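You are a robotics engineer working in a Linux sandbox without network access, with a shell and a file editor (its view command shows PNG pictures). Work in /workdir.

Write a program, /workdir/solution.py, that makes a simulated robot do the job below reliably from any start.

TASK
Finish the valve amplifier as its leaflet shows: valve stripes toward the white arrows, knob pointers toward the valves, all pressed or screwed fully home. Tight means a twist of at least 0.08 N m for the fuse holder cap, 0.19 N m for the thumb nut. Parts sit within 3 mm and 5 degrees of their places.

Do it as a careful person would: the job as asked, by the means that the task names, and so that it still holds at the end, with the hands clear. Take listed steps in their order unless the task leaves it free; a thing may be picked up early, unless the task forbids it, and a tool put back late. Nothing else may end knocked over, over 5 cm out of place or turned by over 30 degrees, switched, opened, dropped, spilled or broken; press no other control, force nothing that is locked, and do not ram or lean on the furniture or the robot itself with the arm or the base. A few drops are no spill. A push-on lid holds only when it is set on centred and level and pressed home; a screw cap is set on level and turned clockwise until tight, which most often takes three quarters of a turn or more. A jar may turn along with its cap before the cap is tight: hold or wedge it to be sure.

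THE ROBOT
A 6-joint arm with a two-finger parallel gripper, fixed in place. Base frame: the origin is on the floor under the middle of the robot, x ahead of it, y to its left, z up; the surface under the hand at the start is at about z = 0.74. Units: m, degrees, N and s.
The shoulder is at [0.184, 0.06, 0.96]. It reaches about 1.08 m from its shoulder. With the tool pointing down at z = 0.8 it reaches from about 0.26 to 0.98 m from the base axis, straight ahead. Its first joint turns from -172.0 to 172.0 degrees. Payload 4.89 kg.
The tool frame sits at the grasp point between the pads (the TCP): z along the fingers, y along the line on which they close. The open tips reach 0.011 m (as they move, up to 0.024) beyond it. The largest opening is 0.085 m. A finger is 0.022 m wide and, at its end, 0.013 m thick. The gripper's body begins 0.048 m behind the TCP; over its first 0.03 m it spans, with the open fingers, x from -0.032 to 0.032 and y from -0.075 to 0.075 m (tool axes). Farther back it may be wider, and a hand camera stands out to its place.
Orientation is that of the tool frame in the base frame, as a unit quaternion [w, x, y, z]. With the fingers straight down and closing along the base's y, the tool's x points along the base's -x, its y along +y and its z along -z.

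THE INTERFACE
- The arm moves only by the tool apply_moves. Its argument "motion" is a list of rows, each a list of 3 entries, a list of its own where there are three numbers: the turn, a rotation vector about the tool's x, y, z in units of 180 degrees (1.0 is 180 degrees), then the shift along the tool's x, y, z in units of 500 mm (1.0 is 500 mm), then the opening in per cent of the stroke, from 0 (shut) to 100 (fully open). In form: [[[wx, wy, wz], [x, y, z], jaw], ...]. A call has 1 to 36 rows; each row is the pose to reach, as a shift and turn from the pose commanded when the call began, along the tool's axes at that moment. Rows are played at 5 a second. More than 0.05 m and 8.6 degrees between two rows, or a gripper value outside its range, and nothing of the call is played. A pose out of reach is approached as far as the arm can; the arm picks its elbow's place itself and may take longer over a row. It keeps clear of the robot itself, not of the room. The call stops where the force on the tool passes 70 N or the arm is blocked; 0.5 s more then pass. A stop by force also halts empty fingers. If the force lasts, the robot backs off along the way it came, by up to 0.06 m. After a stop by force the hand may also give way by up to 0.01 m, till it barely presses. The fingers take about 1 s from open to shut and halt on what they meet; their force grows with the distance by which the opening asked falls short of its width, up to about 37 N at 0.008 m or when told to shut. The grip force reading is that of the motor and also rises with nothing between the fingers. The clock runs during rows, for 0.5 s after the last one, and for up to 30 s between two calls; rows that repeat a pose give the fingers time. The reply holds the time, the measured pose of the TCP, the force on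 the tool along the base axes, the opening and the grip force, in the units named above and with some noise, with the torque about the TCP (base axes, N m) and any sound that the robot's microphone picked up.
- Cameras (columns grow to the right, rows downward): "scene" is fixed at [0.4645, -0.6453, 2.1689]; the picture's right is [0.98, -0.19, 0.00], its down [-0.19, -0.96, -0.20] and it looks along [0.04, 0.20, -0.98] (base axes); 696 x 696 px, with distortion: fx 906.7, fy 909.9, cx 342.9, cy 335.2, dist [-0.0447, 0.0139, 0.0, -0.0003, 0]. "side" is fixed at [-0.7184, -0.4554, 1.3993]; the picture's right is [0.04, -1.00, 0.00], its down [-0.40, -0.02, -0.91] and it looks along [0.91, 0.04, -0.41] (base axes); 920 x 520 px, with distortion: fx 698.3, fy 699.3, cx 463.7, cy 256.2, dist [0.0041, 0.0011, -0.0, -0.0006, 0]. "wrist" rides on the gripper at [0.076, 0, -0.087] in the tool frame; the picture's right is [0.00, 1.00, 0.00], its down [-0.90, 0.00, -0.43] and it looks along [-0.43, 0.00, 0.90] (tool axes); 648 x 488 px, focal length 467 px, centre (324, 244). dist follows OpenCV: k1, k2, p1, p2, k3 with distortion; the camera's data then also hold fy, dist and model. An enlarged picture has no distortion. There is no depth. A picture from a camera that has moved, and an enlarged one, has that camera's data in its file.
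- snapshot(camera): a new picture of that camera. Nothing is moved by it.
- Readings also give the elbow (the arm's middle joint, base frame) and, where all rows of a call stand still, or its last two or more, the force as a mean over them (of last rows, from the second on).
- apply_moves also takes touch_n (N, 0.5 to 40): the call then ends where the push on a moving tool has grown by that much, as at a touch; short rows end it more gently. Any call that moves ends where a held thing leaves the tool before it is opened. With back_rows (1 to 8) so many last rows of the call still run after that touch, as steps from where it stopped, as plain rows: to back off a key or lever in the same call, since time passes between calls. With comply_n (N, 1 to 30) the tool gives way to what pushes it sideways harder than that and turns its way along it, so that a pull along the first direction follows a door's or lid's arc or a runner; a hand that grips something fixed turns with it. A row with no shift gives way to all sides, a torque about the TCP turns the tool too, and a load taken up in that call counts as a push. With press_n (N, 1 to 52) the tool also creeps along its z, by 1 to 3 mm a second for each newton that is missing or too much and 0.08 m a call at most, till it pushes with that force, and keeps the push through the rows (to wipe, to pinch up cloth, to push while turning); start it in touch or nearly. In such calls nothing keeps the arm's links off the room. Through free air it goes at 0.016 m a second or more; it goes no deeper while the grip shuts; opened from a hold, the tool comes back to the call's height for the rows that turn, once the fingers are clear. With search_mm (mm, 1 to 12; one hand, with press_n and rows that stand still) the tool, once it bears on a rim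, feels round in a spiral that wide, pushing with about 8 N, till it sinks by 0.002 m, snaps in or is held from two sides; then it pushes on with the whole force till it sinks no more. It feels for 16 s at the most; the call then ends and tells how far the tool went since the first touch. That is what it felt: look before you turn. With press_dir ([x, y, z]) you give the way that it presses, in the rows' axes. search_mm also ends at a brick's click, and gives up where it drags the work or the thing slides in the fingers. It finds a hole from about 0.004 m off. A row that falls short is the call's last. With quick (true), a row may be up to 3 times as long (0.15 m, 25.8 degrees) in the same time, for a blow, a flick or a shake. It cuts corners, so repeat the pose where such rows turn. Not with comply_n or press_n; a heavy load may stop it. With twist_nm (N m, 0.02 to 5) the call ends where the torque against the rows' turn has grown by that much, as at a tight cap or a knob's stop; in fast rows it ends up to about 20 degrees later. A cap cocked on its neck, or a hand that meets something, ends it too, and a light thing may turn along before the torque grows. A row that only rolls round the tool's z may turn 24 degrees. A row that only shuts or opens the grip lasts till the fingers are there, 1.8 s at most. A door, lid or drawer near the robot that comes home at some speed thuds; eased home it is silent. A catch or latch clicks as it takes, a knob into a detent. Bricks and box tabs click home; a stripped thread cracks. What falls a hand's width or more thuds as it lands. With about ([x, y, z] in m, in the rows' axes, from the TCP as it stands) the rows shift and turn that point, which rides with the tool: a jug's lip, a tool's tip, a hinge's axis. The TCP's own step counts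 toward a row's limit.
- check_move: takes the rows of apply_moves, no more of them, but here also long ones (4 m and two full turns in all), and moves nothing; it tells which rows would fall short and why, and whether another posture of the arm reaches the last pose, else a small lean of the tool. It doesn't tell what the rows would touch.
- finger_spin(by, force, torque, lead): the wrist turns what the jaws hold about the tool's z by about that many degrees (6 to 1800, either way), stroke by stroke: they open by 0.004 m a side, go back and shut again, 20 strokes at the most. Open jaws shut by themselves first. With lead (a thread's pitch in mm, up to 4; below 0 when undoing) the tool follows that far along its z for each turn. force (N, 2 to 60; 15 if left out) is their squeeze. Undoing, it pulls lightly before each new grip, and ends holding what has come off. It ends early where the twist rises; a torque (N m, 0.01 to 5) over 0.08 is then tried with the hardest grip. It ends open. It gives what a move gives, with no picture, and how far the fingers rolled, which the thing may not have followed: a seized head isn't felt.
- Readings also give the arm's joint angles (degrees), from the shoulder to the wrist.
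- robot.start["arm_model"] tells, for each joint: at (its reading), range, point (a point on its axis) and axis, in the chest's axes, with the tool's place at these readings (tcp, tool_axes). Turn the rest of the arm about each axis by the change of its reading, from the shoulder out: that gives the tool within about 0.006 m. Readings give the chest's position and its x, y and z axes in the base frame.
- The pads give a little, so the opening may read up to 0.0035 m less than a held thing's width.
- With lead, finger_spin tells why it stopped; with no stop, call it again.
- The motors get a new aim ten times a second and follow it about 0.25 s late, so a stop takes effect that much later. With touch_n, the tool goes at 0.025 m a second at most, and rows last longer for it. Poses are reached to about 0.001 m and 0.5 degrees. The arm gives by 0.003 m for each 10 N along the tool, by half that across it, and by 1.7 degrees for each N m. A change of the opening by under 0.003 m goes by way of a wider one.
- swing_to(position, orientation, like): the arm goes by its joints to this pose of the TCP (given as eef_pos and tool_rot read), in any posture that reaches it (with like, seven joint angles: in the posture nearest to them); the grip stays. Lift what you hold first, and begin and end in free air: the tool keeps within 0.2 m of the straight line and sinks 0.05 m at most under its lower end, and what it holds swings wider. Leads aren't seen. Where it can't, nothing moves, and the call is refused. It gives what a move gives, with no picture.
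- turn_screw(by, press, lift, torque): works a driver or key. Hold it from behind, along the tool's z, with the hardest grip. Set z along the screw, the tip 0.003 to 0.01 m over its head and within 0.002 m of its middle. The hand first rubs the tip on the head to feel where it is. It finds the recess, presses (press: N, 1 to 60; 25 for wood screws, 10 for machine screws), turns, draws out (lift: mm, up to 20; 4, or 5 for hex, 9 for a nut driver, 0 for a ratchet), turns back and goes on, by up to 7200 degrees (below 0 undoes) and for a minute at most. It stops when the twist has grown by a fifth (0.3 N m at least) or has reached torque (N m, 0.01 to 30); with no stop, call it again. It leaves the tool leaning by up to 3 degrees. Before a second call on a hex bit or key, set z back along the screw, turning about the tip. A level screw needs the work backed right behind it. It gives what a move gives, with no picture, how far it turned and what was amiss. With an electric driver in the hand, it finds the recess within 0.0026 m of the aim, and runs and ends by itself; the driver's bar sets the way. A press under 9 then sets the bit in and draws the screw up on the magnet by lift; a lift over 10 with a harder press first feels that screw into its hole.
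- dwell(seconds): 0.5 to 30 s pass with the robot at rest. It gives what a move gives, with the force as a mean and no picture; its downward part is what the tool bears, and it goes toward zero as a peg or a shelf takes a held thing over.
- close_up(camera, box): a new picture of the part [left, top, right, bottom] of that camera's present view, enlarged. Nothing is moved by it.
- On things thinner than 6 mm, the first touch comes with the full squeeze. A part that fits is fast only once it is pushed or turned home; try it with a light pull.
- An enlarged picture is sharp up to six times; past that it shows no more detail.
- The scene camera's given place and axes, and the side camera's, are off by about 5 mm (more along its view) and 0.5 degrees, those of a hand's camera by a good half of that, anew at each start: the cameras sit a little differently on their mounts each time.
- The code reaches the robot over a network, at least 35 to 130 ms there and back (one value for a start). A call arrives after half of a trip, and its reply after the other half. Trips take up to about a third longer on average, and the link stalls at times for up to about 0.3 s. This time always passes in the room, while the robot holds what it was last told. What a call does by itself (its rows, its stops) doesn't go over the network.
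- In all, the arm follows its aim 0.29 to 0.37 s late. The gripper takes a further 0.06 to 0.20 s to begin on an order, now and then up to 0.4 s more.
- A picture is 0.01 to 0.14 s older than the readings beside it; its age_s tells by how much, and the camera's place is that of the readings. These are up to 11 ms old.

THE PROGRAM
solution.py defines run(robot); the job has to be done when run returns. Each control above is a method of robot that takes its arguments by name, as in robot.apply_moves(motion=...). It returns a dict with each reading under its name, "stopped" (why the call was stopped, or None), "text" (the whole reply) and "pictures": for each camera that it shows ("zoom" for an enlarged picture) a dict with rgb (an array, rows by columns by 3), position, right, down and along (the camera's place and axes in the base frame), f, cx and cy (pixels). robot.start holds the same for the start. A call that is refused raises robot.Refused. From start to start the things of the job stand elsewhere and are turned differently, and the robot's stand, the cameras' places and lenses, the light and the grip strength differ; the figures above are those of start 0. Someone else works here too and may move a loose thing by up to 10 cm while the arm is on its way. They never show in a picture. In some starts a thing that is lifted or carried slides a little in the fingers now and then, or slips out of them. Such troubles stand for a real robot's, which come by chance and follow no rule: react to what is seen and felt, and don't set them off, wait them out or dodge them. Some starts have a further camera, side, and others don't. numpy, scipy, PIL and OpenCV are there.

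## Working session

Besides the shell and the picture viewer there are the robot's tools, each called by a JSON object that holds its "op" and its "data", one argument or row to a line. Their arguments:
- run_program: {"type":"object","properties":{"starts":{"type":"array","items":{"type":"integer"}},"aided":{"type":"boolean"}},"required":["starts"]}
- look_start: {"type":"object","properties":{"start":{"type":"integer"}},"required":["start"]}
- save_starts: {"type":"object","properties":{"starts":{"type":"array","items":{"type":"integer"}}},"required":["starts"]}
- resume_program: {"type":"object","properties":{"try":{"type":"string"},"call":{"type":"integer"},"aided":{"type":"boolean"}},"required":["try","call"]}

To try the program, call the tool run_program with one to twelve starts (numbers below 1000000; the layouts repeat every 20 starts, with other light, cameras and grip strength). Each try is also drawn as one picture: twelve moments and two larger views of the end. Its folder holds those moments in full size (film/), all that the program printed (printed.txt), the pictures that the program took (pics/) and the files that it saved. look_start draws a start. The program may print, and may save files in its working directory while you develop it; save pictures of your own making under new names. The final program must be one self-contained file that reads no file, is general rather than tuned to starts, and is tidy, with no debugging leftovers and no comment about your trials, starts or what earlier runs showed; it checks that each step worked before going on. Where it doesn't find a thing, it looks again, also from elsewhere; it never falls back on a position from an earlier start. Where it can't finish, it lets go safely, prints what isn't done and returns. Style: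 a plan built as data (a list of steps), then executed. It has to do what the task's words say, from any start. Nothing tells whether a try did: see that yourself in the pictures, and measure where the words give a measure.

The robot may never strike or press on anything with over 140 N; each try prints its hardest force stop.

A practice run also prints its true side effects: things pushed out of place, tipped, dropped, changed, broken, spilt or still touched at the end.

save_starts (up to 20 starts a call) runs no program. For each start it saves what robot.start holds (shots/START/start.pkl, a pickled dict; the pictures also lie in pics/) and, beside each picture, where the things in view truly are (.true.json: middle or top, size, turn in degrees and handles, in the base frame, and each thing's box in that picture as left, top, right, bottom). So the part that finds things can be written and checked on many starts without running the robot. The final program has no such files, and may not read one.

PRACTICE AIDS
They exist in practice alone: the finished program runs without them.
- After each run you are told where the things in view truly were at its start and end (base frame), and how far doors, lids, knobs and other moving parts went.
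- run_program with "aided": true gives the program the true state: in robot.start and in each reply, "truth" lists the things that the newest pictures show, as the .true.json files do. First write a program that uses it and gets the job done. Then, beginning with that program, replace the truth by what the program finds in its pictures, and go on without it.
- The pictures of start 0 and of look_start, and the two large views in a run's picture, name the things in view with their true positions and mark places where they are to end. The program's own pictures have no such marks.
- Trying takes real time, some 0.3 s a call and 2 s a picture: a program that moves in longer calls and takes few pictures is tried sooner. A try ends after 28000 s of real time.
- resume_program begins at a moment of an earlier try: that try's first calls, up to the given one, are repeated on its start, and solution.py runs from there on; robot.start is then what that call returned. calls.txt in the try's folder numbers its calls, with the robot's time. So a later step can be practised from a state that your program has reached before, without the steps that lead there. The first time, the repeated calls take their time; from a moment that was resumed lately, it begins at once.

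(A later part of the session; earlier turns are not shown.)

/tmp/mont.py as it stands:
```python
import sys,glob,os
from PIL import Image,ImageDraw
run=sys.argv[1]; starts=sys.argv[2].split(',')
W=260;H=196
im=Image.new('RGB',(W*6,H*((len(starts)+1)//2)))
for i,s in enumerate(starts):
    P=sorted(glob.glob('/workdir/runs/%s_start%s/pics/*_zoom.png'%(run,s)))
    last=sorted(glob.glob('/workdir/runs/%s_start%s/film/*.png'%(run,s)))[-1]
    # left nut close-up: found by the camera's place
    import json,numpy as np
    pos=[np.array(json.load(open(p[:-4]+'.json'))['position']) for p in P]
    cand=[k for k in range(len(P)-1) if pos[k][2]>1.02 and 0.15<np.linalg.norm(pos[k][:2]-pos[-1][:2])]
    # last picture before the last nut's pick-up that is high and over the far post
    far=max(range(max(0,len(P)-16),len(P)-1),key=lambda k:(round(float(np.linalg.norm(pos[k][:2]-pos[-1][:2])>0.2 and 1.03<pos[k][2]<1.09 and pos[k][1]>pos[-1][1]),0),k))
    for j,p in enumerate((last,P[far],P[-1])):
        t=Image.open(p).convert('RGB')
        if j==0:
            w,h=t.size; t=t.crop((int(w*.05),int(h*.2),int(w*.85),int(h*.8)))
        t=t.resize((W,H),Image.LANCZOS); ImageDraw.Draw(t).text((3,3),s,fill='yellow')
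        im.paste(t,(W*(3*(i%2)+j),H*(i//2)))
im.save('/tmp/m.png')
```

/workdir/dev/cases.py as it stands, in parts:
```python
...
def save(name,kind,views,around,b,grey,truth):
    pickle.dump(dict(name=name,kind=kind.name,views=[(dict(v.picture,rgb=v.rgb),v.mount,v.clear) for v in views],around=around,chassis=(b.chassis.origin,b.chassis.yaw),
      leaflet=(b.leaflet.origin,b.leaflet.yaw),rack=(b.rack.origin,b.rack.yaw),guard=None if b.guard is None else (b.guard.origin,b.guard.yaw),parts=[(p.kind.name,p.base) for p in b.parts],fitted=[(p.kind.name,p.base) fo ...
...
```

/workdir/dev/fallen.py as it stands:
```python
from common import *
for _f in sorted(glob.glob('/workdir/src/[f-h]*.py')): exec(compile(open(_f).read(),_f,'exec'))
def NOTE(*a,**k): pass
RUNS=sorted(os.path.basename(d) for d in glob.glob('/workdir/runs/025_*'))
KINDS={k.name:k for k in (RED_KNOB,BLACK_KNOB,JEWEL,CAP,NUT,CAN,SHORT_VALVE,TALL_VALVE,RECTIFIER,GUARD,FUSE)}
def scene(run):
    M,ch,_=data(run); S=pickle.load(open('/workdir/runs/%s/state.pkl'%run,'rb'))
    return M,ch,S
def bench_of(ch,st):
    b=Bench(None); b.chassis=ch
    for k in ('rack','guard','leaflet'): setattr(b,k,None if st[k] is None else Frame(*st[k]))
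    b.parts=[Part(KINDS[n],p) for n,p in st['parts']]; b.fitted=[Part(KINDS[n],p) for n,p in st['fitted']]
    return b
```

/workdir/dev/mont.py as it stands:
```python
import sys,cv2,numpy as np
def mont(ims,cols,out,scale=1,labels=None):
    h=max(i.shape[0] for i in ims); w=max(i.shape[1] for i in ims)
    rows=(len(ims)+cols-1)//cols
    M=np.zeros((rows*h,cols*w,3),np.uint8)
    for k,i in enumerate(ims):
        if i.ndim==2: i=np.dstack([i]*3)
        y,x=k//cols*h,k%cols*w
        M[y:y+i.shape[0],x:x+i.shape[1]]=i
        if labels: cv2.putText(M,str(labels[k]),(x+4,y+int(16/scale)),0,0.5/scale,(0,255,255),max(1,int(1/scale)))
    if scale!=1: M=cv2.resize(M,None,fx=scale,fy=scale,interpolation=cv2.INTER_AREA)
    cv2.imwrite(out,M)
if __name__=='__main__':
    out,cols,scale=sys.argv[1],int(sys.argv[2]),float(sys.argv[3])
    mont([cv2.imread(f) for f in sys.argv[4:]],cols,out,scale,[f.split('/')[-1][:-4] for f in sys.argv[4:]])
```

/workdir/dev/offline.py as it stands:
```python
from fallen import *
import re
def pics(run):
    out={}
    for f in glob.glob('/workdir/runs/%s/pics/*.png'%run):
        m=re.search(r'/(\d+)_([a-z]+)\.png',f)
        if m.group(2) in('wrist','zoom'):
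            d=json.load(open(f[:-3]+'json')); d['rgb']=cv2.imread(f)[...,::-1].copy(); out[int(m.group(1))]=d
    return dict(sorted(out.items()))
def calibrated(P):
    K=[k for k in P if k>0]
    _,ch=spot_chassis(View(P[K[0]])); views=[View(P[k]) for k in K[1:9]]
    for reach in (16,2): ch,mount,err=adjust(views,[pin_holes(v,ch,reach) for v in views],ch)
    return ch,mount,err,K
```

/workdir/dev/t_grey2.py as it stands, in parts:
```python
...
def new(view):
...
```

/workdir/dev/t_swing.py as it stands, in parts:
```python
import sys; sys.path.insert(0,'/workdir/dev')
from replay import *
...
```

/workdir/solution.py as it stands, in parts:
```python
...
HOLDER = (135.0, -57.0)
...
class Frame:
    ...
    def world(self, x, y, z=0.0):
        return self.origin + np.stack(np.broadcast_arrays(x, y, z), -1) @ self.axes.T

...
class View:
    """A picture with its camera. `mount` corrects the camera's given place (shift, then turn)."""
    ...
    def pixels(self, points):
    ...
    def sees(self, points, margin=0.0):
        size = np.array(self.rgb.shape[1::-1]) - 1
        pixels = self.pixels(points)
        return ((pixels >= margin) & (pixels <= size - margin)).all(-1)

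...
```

View /tmp/m.png

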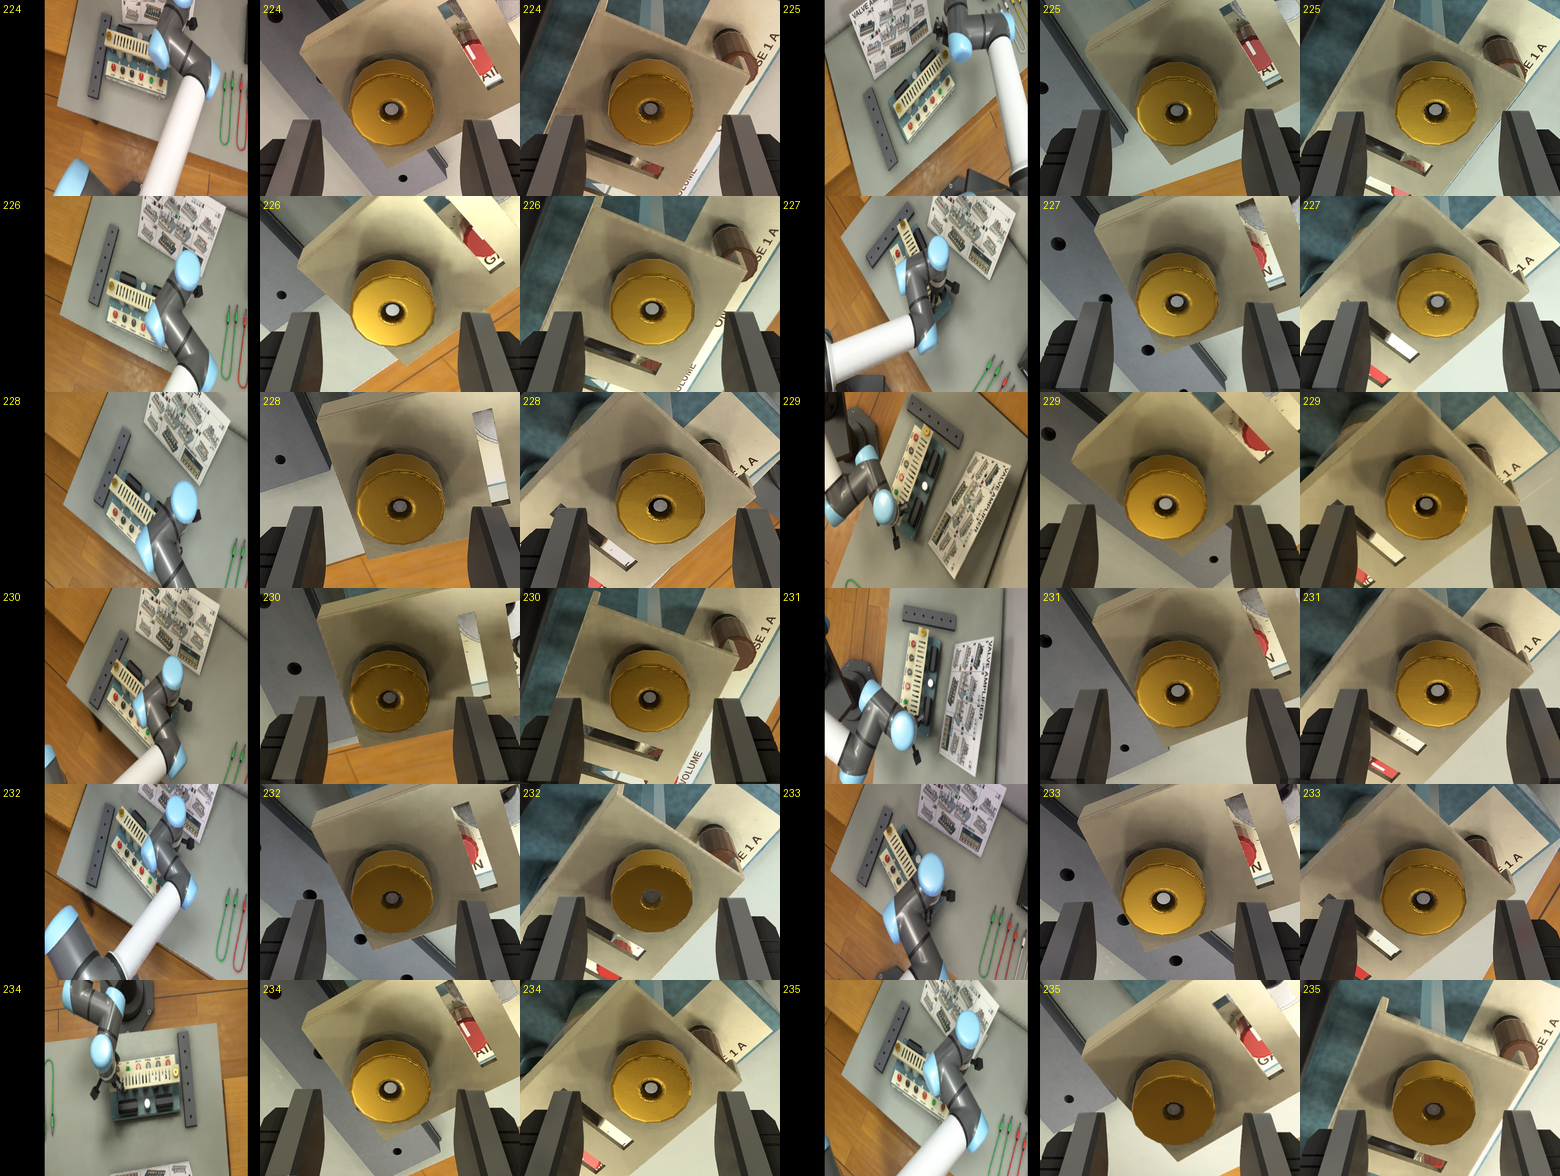

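{"op": "run_program", "data": {
  "starts": [236,237,238,239,240,241,242,243]
}}

```text
start 236: the program ran to its end; ended at 1477 s after 739 calls; force stops 0; side effects: none; picture: runs/039_start236/film.png
truly, at the start (base frame, m): amplifier chassis middle [0.491, -0.382, 0.841], turned -133.0 degrees; fuse middle [0.59, -0.123, 0.76], turned -132.0 degrees; valve guard middle [0.821, -0.184, 0.747], turned -52.0 degrees; short preamp valve middle [0.628, -0.158, 0.785], turned -117.0 degrees; valve shield can middle [0.351, -0.604, 0.782], turned -143.0 degrees; short preamp valve middle [0.712, -0.233, 0.785], turned -152.0 degrees; valve shield can middle [0.447, -0.74, 0.782], turned -150.0 degrees; tall power valve middle [0.67, -0.196, 0.796], turned -157.0 degrees; tall power valve middle [0.795, -0.308, 0.796], turned -122.0 degrees; bulbous rectifier valve middle [0.753, -0.271, 0.802], turned -102.0 degrees; pointer knob middle [0.265, -0.402, 0.749], turned -90.0 degrees; pointer knob middle [0.152, -0.557, 0.749], turned 178.0 degrees; pointer knob middle [0.243, -0.47, 0.749], turned -108.0 degrees; pointer knob middle [0.263, -0.549, 0.749], turned -134.0 degrees; lamp jewel middle [0.348, -0.539, 0.75], turned -129.0 degrees; fuse holder cap middle [0.259, -0.614, 0.755], turned -143.0 degrees
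truly, at the end (base frame, m): amplifier chassis middle [0.491, -0.382, 0.841], turned -133.0 degrees; fuse middle [0.354, -0.439, 0.821], turned -97.0 degrees; valve guard middle [0.488, -0.378, 0.922], turned -133.0 degrees; short preamp valve middle [0.558, -0.302, 0.841], turned -133.0 degrees; valve shield can middle [0.523, -0.34, 0.844], turned 161.0 degrees; short preamp valve middle [0.523, -0.34, 0.841], turned -132.0 degrees; valve shield can middle [0.558, -0.302, 0.844], turned -60.0 degrees; tall power valve middle [0.488, -0.379, 0.853], turned -133.0 degrees; tall power valve middle [0.452, -0.417, 0.853], turned -133.0 degrees; bulbous rectifier valve middle [0.417, -0.455, 0.858], turned -132.0 degrees; pointer knob middle [0.428, -0.359, 0.815], turned -133.0 degrees; pointer knob middle [0.499, -0.283, 0.815], turned -133.0 degrees; pointer knob middle [0.463, -0.321, 0.815], turned -133.0 degrees; pointer knob middle [0.534, -0.244, 0.815], turned -133.0 degrees; lamp jewel middle [0.39, -0.4, 0.812], turned 161.0 degrees; fuse holder cap middle [0.354, -0.439, 0.827], turned 84.0 degrees
The amplifier is finished.

start 237: the program ran to its end; ended at 1491 s after 747 calls; force stops 0; side effects: none; picture: runs/039_start237/film.png
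truly, at the start (base frame, m): amplifier chassis middle [0.436, -0.354, 0.841], turned -134.0 degrees; fuse middle [0.556, -0.118, 0.76], turned -138.0 degrees; valve guard middle [0.812, -0.141, 0.747], turned -46.0 degrees; short preamp valve middle [0.59, -0.157, 0.785], turned -123.0 degrees; valve shield can middle [0.389, -0.639, 0.782], turned -121.0 degrees; short preamp valve middle [0.664, -0.241, 0.785], turned -158.0 degrees; valve shield can middle [0.239, -0.683, 0.782], turned -145.0 degrees; tall power valve middle [0.627, -0.199, 0.796], turned -163.0 degrees; tall power valve middle [0.739, -0.325, 0.796], turned -128.0 degrees; bulbous rectifier valve middle [0.702, -0.283, 0.802], turned -108.0 degrees; pointer knob middle [0.201, -0.469, 0.749], turned -135.0 degrees; pointer knob middle [0.198, -0.604, 0.749], turned -131.0 degrees; pointer knob middle [0.249, -0.499, 0.749], turned -139.0 degrees; pointer knob middle [0.207, -0.535, 0.749], turned -98.0 degrees; lamp jewel middle [0.336, -0.579, 0.75], turned -103.0 degrees; fuse holder cap middle [0.284, -0.602, 0.755], turned -125.0 degrees
truly, at the end (base frame, m): amplifier chassis middle [0.436, -0.354, 0.841], turned -134.0 degrees; valve guard middle [0.433, -0.35, 0.922], turned -134.0 degrees; short preamp valve middle [0.504, -0.275, 0.842], turned -133.0 degrees; valve shield can middle [0.469, -0.313, 0.844], turned -175.0 degrees; short preamp valve middle [0.469, -0.313, 0.841], turned -134.0 degrees; valve shield can middle [0.504, -0.275, 0.844], turned -56.0 degrees; tall power valve middle [0.433, -0.35, 0.853], turned -134.0 degrees; tall power valve middle [0.397, -0.388, 0.853], turned -133.0 degrees; bulbous rectifier valve middle [0.361, -0.426, 0.859], turned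 -133.0 degrees; pointer knob middle [0.373, -0.33, 0.815], turned -134.0 degrees; pointer knob middle [0.445, -0.255, 0.815], turned -133.0 degrees; pointer knob middle [0.409, -0.292, 0.815], turned -133.0 degrees; pointer knob middle [0.481, -0.217, 0.815], turned -134.0 degrees; lamp jewel middle [0.335, -0.37, 0.812], turned -148.0 degrees; fuse holder cap middle [0.298, -0.409, 0.827], turned 102.0 degrees; thumb nut middle [0.329, -0.459, 0.937], turned -38.0 degrees
black knob: the black knob is not where it was seen
The amplifier is finished.

start 238: the program ran to its end; ended at 1469 s after 722 calls; force stops 0; side effects: none; picture: runs/039_start238/film.png
truly, at the start (base frame, m): amplifier chassis middle [0.5, -0.369, 0.841], turned -125.0 degrees; fuse middle [0.643, -0.147, 0.76], turned -134.0 degrees; valve guard middle [0.788, -0.114, 0.747], turned -42.0 degrees; short preamp valve middle [0.681, -0.183, 0.785], turned -119.0 degrees; valve shield can middle [0.308, -0.646, 0.782], turned -132.0 degrees; short preamp valve middle [0.761, -0.261, 0.785], turned -154.0 degrees; valve shield can middle [0.338, -0.717, 0.782], turned -99.0 degrees; tall power valve middle [0.721, -0.222, 0.796], turned -159.0 degrees; tall power valve middle [0.841, -0.34, 0.796], turned -124.0 degrees; bulbous rectifier valve middle [0.801, -0.301, 0.802], turned -104.0 degrees; pointer knob middle [0.261, -0.466, 0.749], turned -131.0 degrees; pointer knob middle [0.189, -0.474, 0.749], turned -159.0 degrees; pointer knob middle [0.303, -0.492, 0.749], turned -109.0 degrees; pointer knob middle [0.261, -0.604, 0.749], turned -72.0 degrees; lamp jewel middle [0.298, -0.555, 0.75], turned -148.0 degrees; fuse holder cap middle [0.43, -0.628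, 0.755], turned -170.0 degrees
truly, at the end (base frame, m): amplifier chassis middle [0.499, -0.369, 0.841], turned -125.0 degrees; fuse middle [0.371, -0.445, 0.821], turned -103.0 degrees; valve guard middle [0.495, -0.366, 0.922], turned -125.0 degrees; short preamp valve middle [0.555, -0.281, 0.842], turned -123.0 degrees; valve shield can middle [0.555, -0.281, 0.844], turned -42.0 degrees; short preamp valve middle [0.525, -0.324, 0.842], turned -124.0 degrees; valve shield can middle [0.525, -0.324, 0.844], turned -161.0 degrees; tall power valve middle [0.495, -0.366, 0.852], turned -125.0 degrees; tall power valve middle [0.466, -0.409, 0.853], turned -124.0 degrees; bulbous rectifier valve middle [0.436, -0.452, 0.859], turned -124.0 degrees; pointer knob middle [0.523, -0.227, 0.815], turned -125.0 degrees; pointer knob middle [0.493, -0.27, 0.815], turned -124.0 degrees; pointer knob middle [0.463, -0.313, 0.815], turned -125.0 degrees; pointer knob middle [0.434, -0.355, 0.815], turned -125.0 degrees; lamp jewel middle [0.402, -0.401, 0.812], turned -123.0 degrees; fuse holder cap middle [0.372, -0.445, 0.827], turned 91.0 degrees
The amplifier is finished.

start 239: the program ran to its end; ended at 1593 s after 790 calls; force stops 0; side effects: none; picture: runs/039_start239/film.png
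truly, at the start (base frame, m): amplifier chassis middle [0.493, -0.361, 0.841], turned -124.0 degrees; fuse middle [0.605, -0.097, 0.76], turned -138.0 degrees; valve guard middle [0.827, -0.179, 0.747], turned -47.0 degrees; short preamp valve middle [0.64, -0.135, 0.785], turned -123.0 degrees; valve shield can middle [0.456, -0.666, 0.782], turned -124.0 degrees; short preamp valve middle [0.715, -0.218, 0.785], turned -158.0 degrees; valve shield can middle [0.429, -0.73, 0.782], turned -122.0 degrees; tall power valve middle [0.677, -0.177, 0.796], turned -163.0 degrees; tall power valve middle [0.79, -0.302, 0.796], turned -128.0 degrees; bulbous rectifier valve middle [0.752, -0.26, 0.802], turned -108.0 degrees; pointer knob middle [0.235, -0.485, 0.749], turned -95.0 degrees; pointer knob middle [0.185, -0.507, 0.749], turned -169.0 degrees; pointer knob middle [0.311, -0.514, 0.749], turned -136.0 degrees; pointer knob middle [0.28, -0.605, 0.749], turned -121.0 degrees; lamp jewel middle [0.265, -0.53, 0.75], turned -167.0 degrees; fuse holder cap middle [0.408, -0.632, 0.755], turned -107.0 degrees
truly, at the end (base frame, m): amplifier chassis middle [0.493, -0.361, 0.841], turned -124.0 degrees; fuse middle [0.365, -0.437, 0.821], turned -103.0 degrees; valve guard middle [0.49, -0.358, 0.922], turned -124.0 degrees; short preamp valve middle [0.547, -0.272, 0.842], turned -124.0 degrees; valve shield can middle [0.548, -0.272, 0.844], turned -4.0 degrees; short preamp valve middle [0.518, -0.315, 0.842], turned -124.0 degrees; valve shield can middle [0.518, -0.315, 0.844], turned -177.0 degrees; tall power valve middle [0.489, -0.358, 0.853], turned -124.0 degrees; tall power valve middle [0.459, -0.401, 0.853], turned -123.0 degrees; bulbous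 rectifier valve middle [0.43, -0.444, 0.859], turned -124.0 degrees; pointer knob middle [0.427, -0.347, 0.815], turned -124.0 degrees; pointer knob middle [0.456, -0.304, 0.815], turned -124.0 degrees; pointer knob middle [0.486, -0.262, 0.815], turned -124.0 degrees; pointer knob middle [0.515, -0.219, 0.815], turned -124.0 degrees; lamp jewel middle [0.395, -0.394, 0.812], turned -144.0 degrees; fuse holder cap middle [0.365, -0.437, 0.827], turned 121.0 degrees
short valve: the short valve did not sit right
The amplifier is finished.

start 240: the program ran to its end; ended at 1384 s after 684 calls; force stops 0; side effects: none; picture: runs/039_start240/film.png
truly, at the start (base frame, m): amplifier chassis middle [0.527, -0.407, 0.841], turned -147.0 degrees; fuse middle [0.571, -0.081, 0.76], turned -133.0 degrees; valve guard middle [0.802, -0.134, 0.747], turned -41.0 degrees; short preamp valve middle [0.608, -0.117, 0.785], turned -118.0 degrees; valve shield can middle [0.42, -0.634, 0.782], turned -123.0 degrees; short preamp valve middle [0.69, -0.194, 0.785], turned -153.0 degrees; valve shield can middle [0.386, -0.705, 0.782], turned -139.0 degrees; tall power valve middle [0.649, -0.155, 0.796], turned -158.0 degrees; tall power valve middle [0.771, -0.271, 0.796], turned -123.0 degrees; bulbous rectifier valve middle [0.73, -0.232, 0.802], turned -103.0 degrees; pointer knob middle [0.305, -0.351, 0.749], turned -106.0 degrees; pointer knob middle [0.233, -0.644, 0.749], turned -138.0 degrees; pointer knob middle [0.232, -0.424, 0.749], turned -108.0 degrees; pointer knob middle [0.201, -0.57, 0.749], turned -71.0 degrees; lamp jewel middle [0.288, -0.406, 0.75], turned -127.0 degrees; fuse holder cap middle [0.292, -0.609, 0.755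], turned -100.0 degrees
truly, at the end (base frame, m): amplifier chassis middle [0.527, -0.407, 0.841], turned -147.0 degrees; fuse middle [0.381, -0.43, 0.821], turned -99.0 degrees; valve guard middle [0.525, -0.403, 0.922], turned 33.0 degrees; short preamp valve middle [0.611, -0.346, 0.842], turned -147.0 degrees; valve shield can middle [0.568, -0.375, 0.844], turned -178.0 degrees; short preamp valve middle [0.568, -0.375, 0.842], turned -147.0 degrees; valve shield can middle [0.611, -0.346, 0.844], turned -48.0 degrees; tall power valve middle [0.524, -0.403, 0.852], turned -147.0 degrees; tall power valve middle [0.481, -0.432, 0.853], turned -146.0 degrees; bulbous rectifier valve middle [0.437, -0.46, 0.859], turned -146.0 degrees; pointer knob middle [0.471, -0.37, 0.815], turned -146.0 degrees; pointer knob middle [0.558, -0.313, 0.815], turned -145.0 degrees; pointer knob middle [0.515, -0.341, 0.815], turned -146.0 degrees; pointer knob middle [0.602, -0.284, 0.815], turned -147.0 degrees; lamp jewel middle [0.425, -0.401, 0.812], turned -112.0 degrees; fuse holder cap middle [0.38, -0.43, 0.827], turned 127.0 degrees
The amplifier is finished.

start 241: the program ran to its end; ended at 1503 s after 732 calls; force stops 0; side effects: none; picture: runs/039_start241/film.png
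truly, at the start (base frame, m): amplifier chassis middle [0.479, -0.37, 0.841], turned -128.0 degrees; fuse middle [0.565, -0.114, 0.76], turned -133.0 degrees; valve guard middle [0.808, -0.141, 0.747], turned -49.0 degrees; short preamp valve middle [0.603, -0.15, 0.785], turned -118.0 degrees; valve shield can middle [0.43, -0.686, 0.782], turned -146.0 degrees; short preamp valve middle [0.685, -0.226, 0.785], turned -153.0 degrees; valve shield can middle [0.364, -0.621, 0.782], turned -132.0 degrees; tall power valve middle [0.644, -0.188, 0.796], turned -158.0 degrees; tall power valve middle [0.767, -0.302, 0.796], turned -123.0 degrees; bulbous rectifier valve middle [0.726, -0.264, 0.802], turned -103.0 degrees; pointer knob middle [0.222, -0.425, 0.749], turned -105.0 degrees; pointer knob middle [0.158, -0.521, 0.749], turned -167.0 degrees; pointer knob middle [0.267, -0.531, 0.749], turned -114.0 degrees; pointer knob middle [0.201, -0.488, 0.749], turned -127.0 degrees; lamp jewel middle [0.304, -0.561, 0.75], turned -153.0 degrees; fuse holder cap middle [0.233, -0.629, 0.755], turned -144.0 degrees
truly, at the end (base frame, m): amplifier chassis middle [0.479, -0.37, 0.841], turned -128.0 degrees; fuse middle [0.347, -0.437, 0.821], turned -94.0 degrees; valve guard middle [0.476, -0.367, 0.922], turned -128.0 degrees; short preamp valve middle [0.539, -0.285, 0.842], turned -129.0 degrees; valve shield can middle [0.539, -0.285, 0.844], turned -56.0 degrees; short preamp valve middle [0.507, -0.326, 0.842], turned -128.0 degrees; valve shield can middle [0.507, -0.326, 0.844], turned 172.0 degrees; tall power valve middle [0.475, -0.366, 0.853], turned -129.0 degrees; tall power valve middle [0.443, -0.407, 0.853], turned -128.0 degrees; bulbous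 rectifier valve middle [0.411, -0.448, 0.859], turned -129.0 degrees; pointer knob middle [0.511, -0.229, 0.815], turned -128.0 degrees; pointer knob middle [0.446, -0.311, 0.815], turned -128.0 degrees; pointer knob middle [0.478, -0.27, 0.815], turned -128.0 degrees; pointer knob middle [0.414, -0.352, 0.815], turned -128.0 degrees; lamp jewel middle [0.38, -0.396, 0.812], turned -88.0 degrees; fuse holder cap middle [0.347, -0.438, 0.827], turned 87.0 degrees
thumb nut: the part slipped out of the fingers
thumb nut: the part slipped out of the fingers
The amplifier is finished.

start 242: the program ran to its end; ended at 1391 s after 656 calls; force stops 0; side effects: none; picture: runs/039_start242/film.png
truly, at the start (base frame, m): amplifier chassis middle [0.474, -0.365, 0.841], turned -151.0 degrees; fuse middle [0.659, -0.169, 0.76], turned -134.0 degrees; valve guard middle [0.804, -0.164, 0.747], turned -37.0 degrees; short preamp valve middle [0.696, -0.205, 0.785], turned -119.0 degrees; valve shield can middle [0.398, -0.661, 0.782], turned -134.0 degrees; short preamp valve middle [0.777, -0.283, 0.785], turned -154.0 degrees; valve shield can middle [0.339, -0.712, 0.782], turned -118.0 degrees; tall power valve middle [0.737, -0.244, 0.796], turned -159.0 degrees; tall power valve middle [0.858, -0.36, 0.796], turned -124.0 degrees; bulbous rectifier valve middle [0.817, -0.322, 0.802], turned -104.0 degrees; pointer knob middle [0.219, -0.449, 0.749], turned -126.0 degrees; pointer knob middle [0.176, -0.477, 0.749], turned 171.0 degrees; pointer knob middle [0.266, -0.5, 0.749], turned -149.0 degrees; pointer knob middle [0.169, -0.543, 0.749], turned -108.0 degrees; lamp jewel middle [0.24, -0.536, 0.75], turned -116.0 degrees; fuse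 holder cap middle [0.28, -0.583, 0.755], turned -122.0 degrees
truly, at the end (base frame, m): amplifier chassis middle [0.473, -0.364, 0.841], turned -151.0 degrees; valve guard middle [0.472, -0.36, 0.922], turned 30.0 degrees; short preamp valve middle [0.561, -0.309, 0.842], turned -151.0 degrees; valve shield can middle [0.516, -0.334, 0.844], turned 172.0 degrees; short preamp valve middle [0.516, -0.334, 0.842], turned -151.0 degrees; valve shield can middle [0.561, -0.309, 0.844], turned -6.0 degrees; tall power valve middle [0.471, -0.36, 0.853], turned -150.0 degrees; tall power valve middle [0.426, -0.386, 0.853], turned -150.0 degrees; bulbous rectifier valve middle [0.38, -0.411, 0.859], turned -151.0 degrees; pointer knob middle [0.42, -0.323, 0.815], turned -150.0 degrees; pointer knob middle [0.511, -0.272, 0.815], turned -150.0 degrees; pointer knob middle [0.465, -0.298, 0.815], turned -150.0 degrees; pointer knob middle [0.556, -0.246, 0.815], turned -151.0 degrees; lamp jewel middle [0.371, -0.351, 0.812], turned -91.0 degrees; fuse holder cap middle [0.325, -0.377, 0.827], turned 106.0 degrees; thumb nut middle [0.34, -0.434, 0.937], turned -22.0 degrees
The amplifier is finished.

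start 243: the program ran to its end; ended at 1462 s after 679 calls; force stops 0; side effects: none; picture: runs/039_start243/film.png
truly, at the start (base frame, m): amplifier chassis middle [0.539, -0.305, 0.841], turned -97.0 degrees; fuse middle [0.48, -0.045, 0.76], turned -93.0 degrees; valve guard middle [0.549, 0.069, 0.747], turned -4.0 degrees; short preamp valve middle [0.532, -0.048, 0.785], turned -78.0 degrees; valve shield can middle [0.58, -0.644, 0.782], turned -94.0 degrees; short preamp valve middle [0.644, -0.054, 0.785], turned -113.0 degrees; valve shield can middle [0.694, -0.551, 0.782], turned -117.0 degrees; tall power valve middle [0.588, -0.051, 0.796], turned -118.0 degrees; tall power valve middle [0.756, -0.059, 0.796], turned -83.0 degrees; bulbous rectifier valve middle [0.7, -0.056, 0.802], turned -63.0 degrees; pointer knob middle [0.521, -0.631, 0.749], turned -57.0 degrees; pointer knob middle [0.394, -0.524, 0.749], turned -93.0 degrees; pointer knob middle [0.44, -0.591, 0.749], turned -103.0 degrees; pointer knob middle [0.414, -0.659, 0.749], turned -52.0 degrees; lamp jewel middle [0.507, -0.566, 0.75], turned -63.0 degrees; fuse holder cap middle [0.521, -0.688, 0.755], turned -109.0 degrees
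truly, at the end (base frame, m): amplifier chassis middle [0.539, -0.305, 0.841], turned -97.0 degrees; fuse middle [0.461, -0.431, 0.821], turned -57.0 degrees; valve guard middle [0.535, -0.304, 0.922], turned -97.0 degrees; short preamp valve middle [0.547, -0.201, 0.842], turned -98.0 degrees; valve shield can middle [0.541, -0.253, 0.844], turned -149.0 degrees; short preamp valve middle [0.541, -0.253, 0.841], turned -97.0 degrees; valve shield can middle [0.547, -0.201, 0.844], turned -25.0 degrees; tall power valve middle [0.534, -0.304, 0.853], turned -97.0 degrees; tall power valve middle [0.528, -0.356, 0.853], turned -97.0 degrees; bulbous rectifier valve middle [0.521, -0.407, 0.858], turned -96.0 degrees; pointer knob middle [0.474, -0.323, 0.815], turned -98.0 degrees; pointer knob middle [0.481, -0.271, 0.815], turned -98.0 degrees; pointer knob middle [0.487, -0.22, 0.815], turned -96.0 degrees; pointer knob middle [0.494, -0.168, 0.815], turned -97.0 degrees; lamp jewel middle [0.467, -0.378, 0.812], turned -8.0 degrees; fuse holder cap middle [0.461, -0.431, 0.827], turned 126.0 degrees
The amplifier is finished.
```

```bash
cd /workdir && python3 /tmp/mont.py 039 236,237,238,239,240,241,242,243 && cd dev && cat > /tmp/m2.py <<'EOF'
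import sys; sys.path.insert(0,'/workdir/dev')
from offline import *
from PIL import Image,ImageDraw
tiles=[]
for run in ('039_start237','039_start242'):
    P=pics(run); ch,mount,err,K=calibrated(P); h=ch.world(*HOLDER,85)
    ks=[k for k in P if P[k]['f']>900 and View(P[k],mount).sees(h,30) and np.linalg.norm(View(P[k]).place-h)<260]
    ks=[k for k in ks if abs(View(P[k],mount).pixels(h)[0]-P[k]['cx'])<200 or True]
    # the last close-up before the long stretch of screwing strokes
    gaps=[(K[K.index(k)+1]-k,k) for k in ks if k!=K[-1]]; k=max(gaps)[1]
    tiles.append((run[-3:]+' fuse %d'%k,P[k]['rgb']))
for run in ('038_start229','038_start232','039_start241'):
    P=pics(run); K=list(P); z=[k for k in K if P[k]['f']>900]
    late=[k for k in K if k>K[-1]-330]
    quads=[late[i] for i in range(len(late)-4) if all(P[j]['f']>900 for j in late[i:i+4]) and P[late[i-1]]['f']<900 and late[i+3]-late[i]<12 and abs(P[late[i]]['along'][2])<0.87]
    print(run,quads,[k for k in late if P[k]['f']<900])
    for k in quads: tiles.append((run[-3:]+' after slip %d'%k,P[k]['rgb']))
m=Image.open('/tmp/m.png'); W,H=260,196; rows=(len(tiles)+5)//6
im=Image.new('RGB',(m.width,m.height+rows*H)); im.paste(m,(0,0))
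for i,(n,a) in enumerate(tiles):
    t=Image.fromarray(a).resize((W,H)); ImageDraw.Draw(t).text((3,3),n,fill='red'); im.paste(t,(W*(i%6),m.height+H*(i//6)))
im.save('/tmp/m2.png')
EOF
python3 /tmp/m2.py; cd ..; cmp solution.py /tmp/final_v3.py && echo same; cat runs/038_*/printed.txt runs/039_*/printed.txt | sort | uniq -c
```

```text
038_start229 [674] [629, 631, 633, 642, 650, 666, 668, 670, 672, 697, 784]
038_start232 [705] [659, 662, 664, 672, 679, 696, 698, 700, 703, 722, 800]
039_start241 [581, 612] [536, 538, 541, 548, 556, 573, 575, 577, 579, 604, 606, 608, 610, 632, 711]
same
     20 The amplifier is finished.
      2 black knob: the black knob is not where it was seen
      1 lamp jewel: the lamp jewel is not where it was seen
      4 red knob: the red knob is not where it was seen
      3 short valve: the short valve did not sit right
      1 tall valve: the tall valve did not sit right
      4 thumb nut: the part slipped out of the fingers
      1 thumb nut: the thumb nut is not where it was seen
```

View /tmp/m2.png

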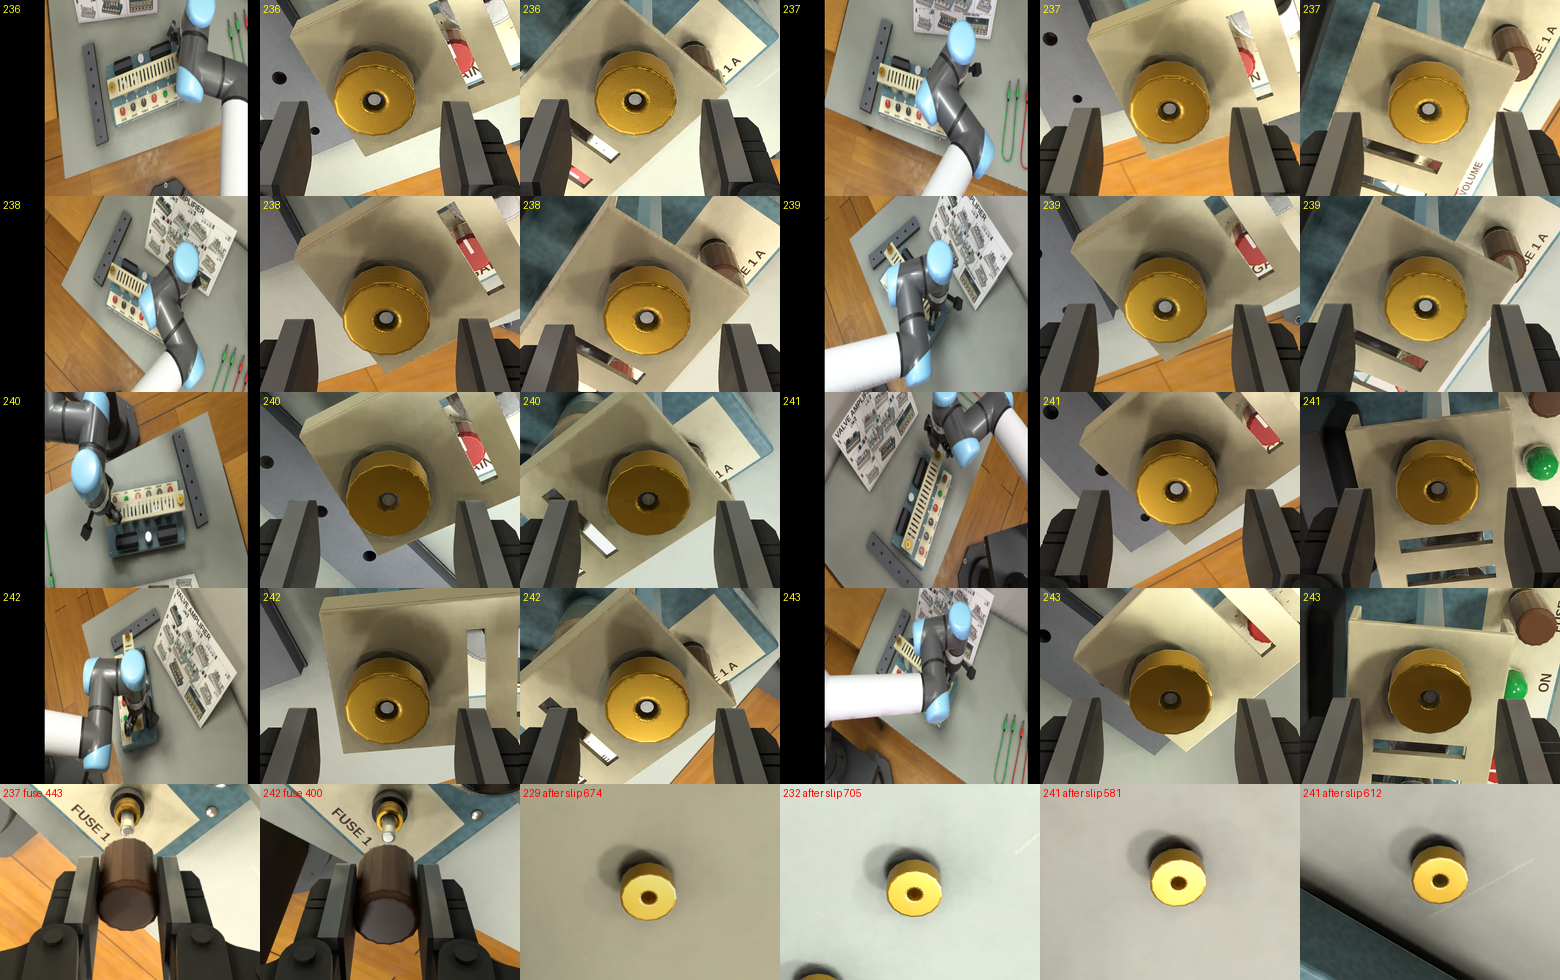

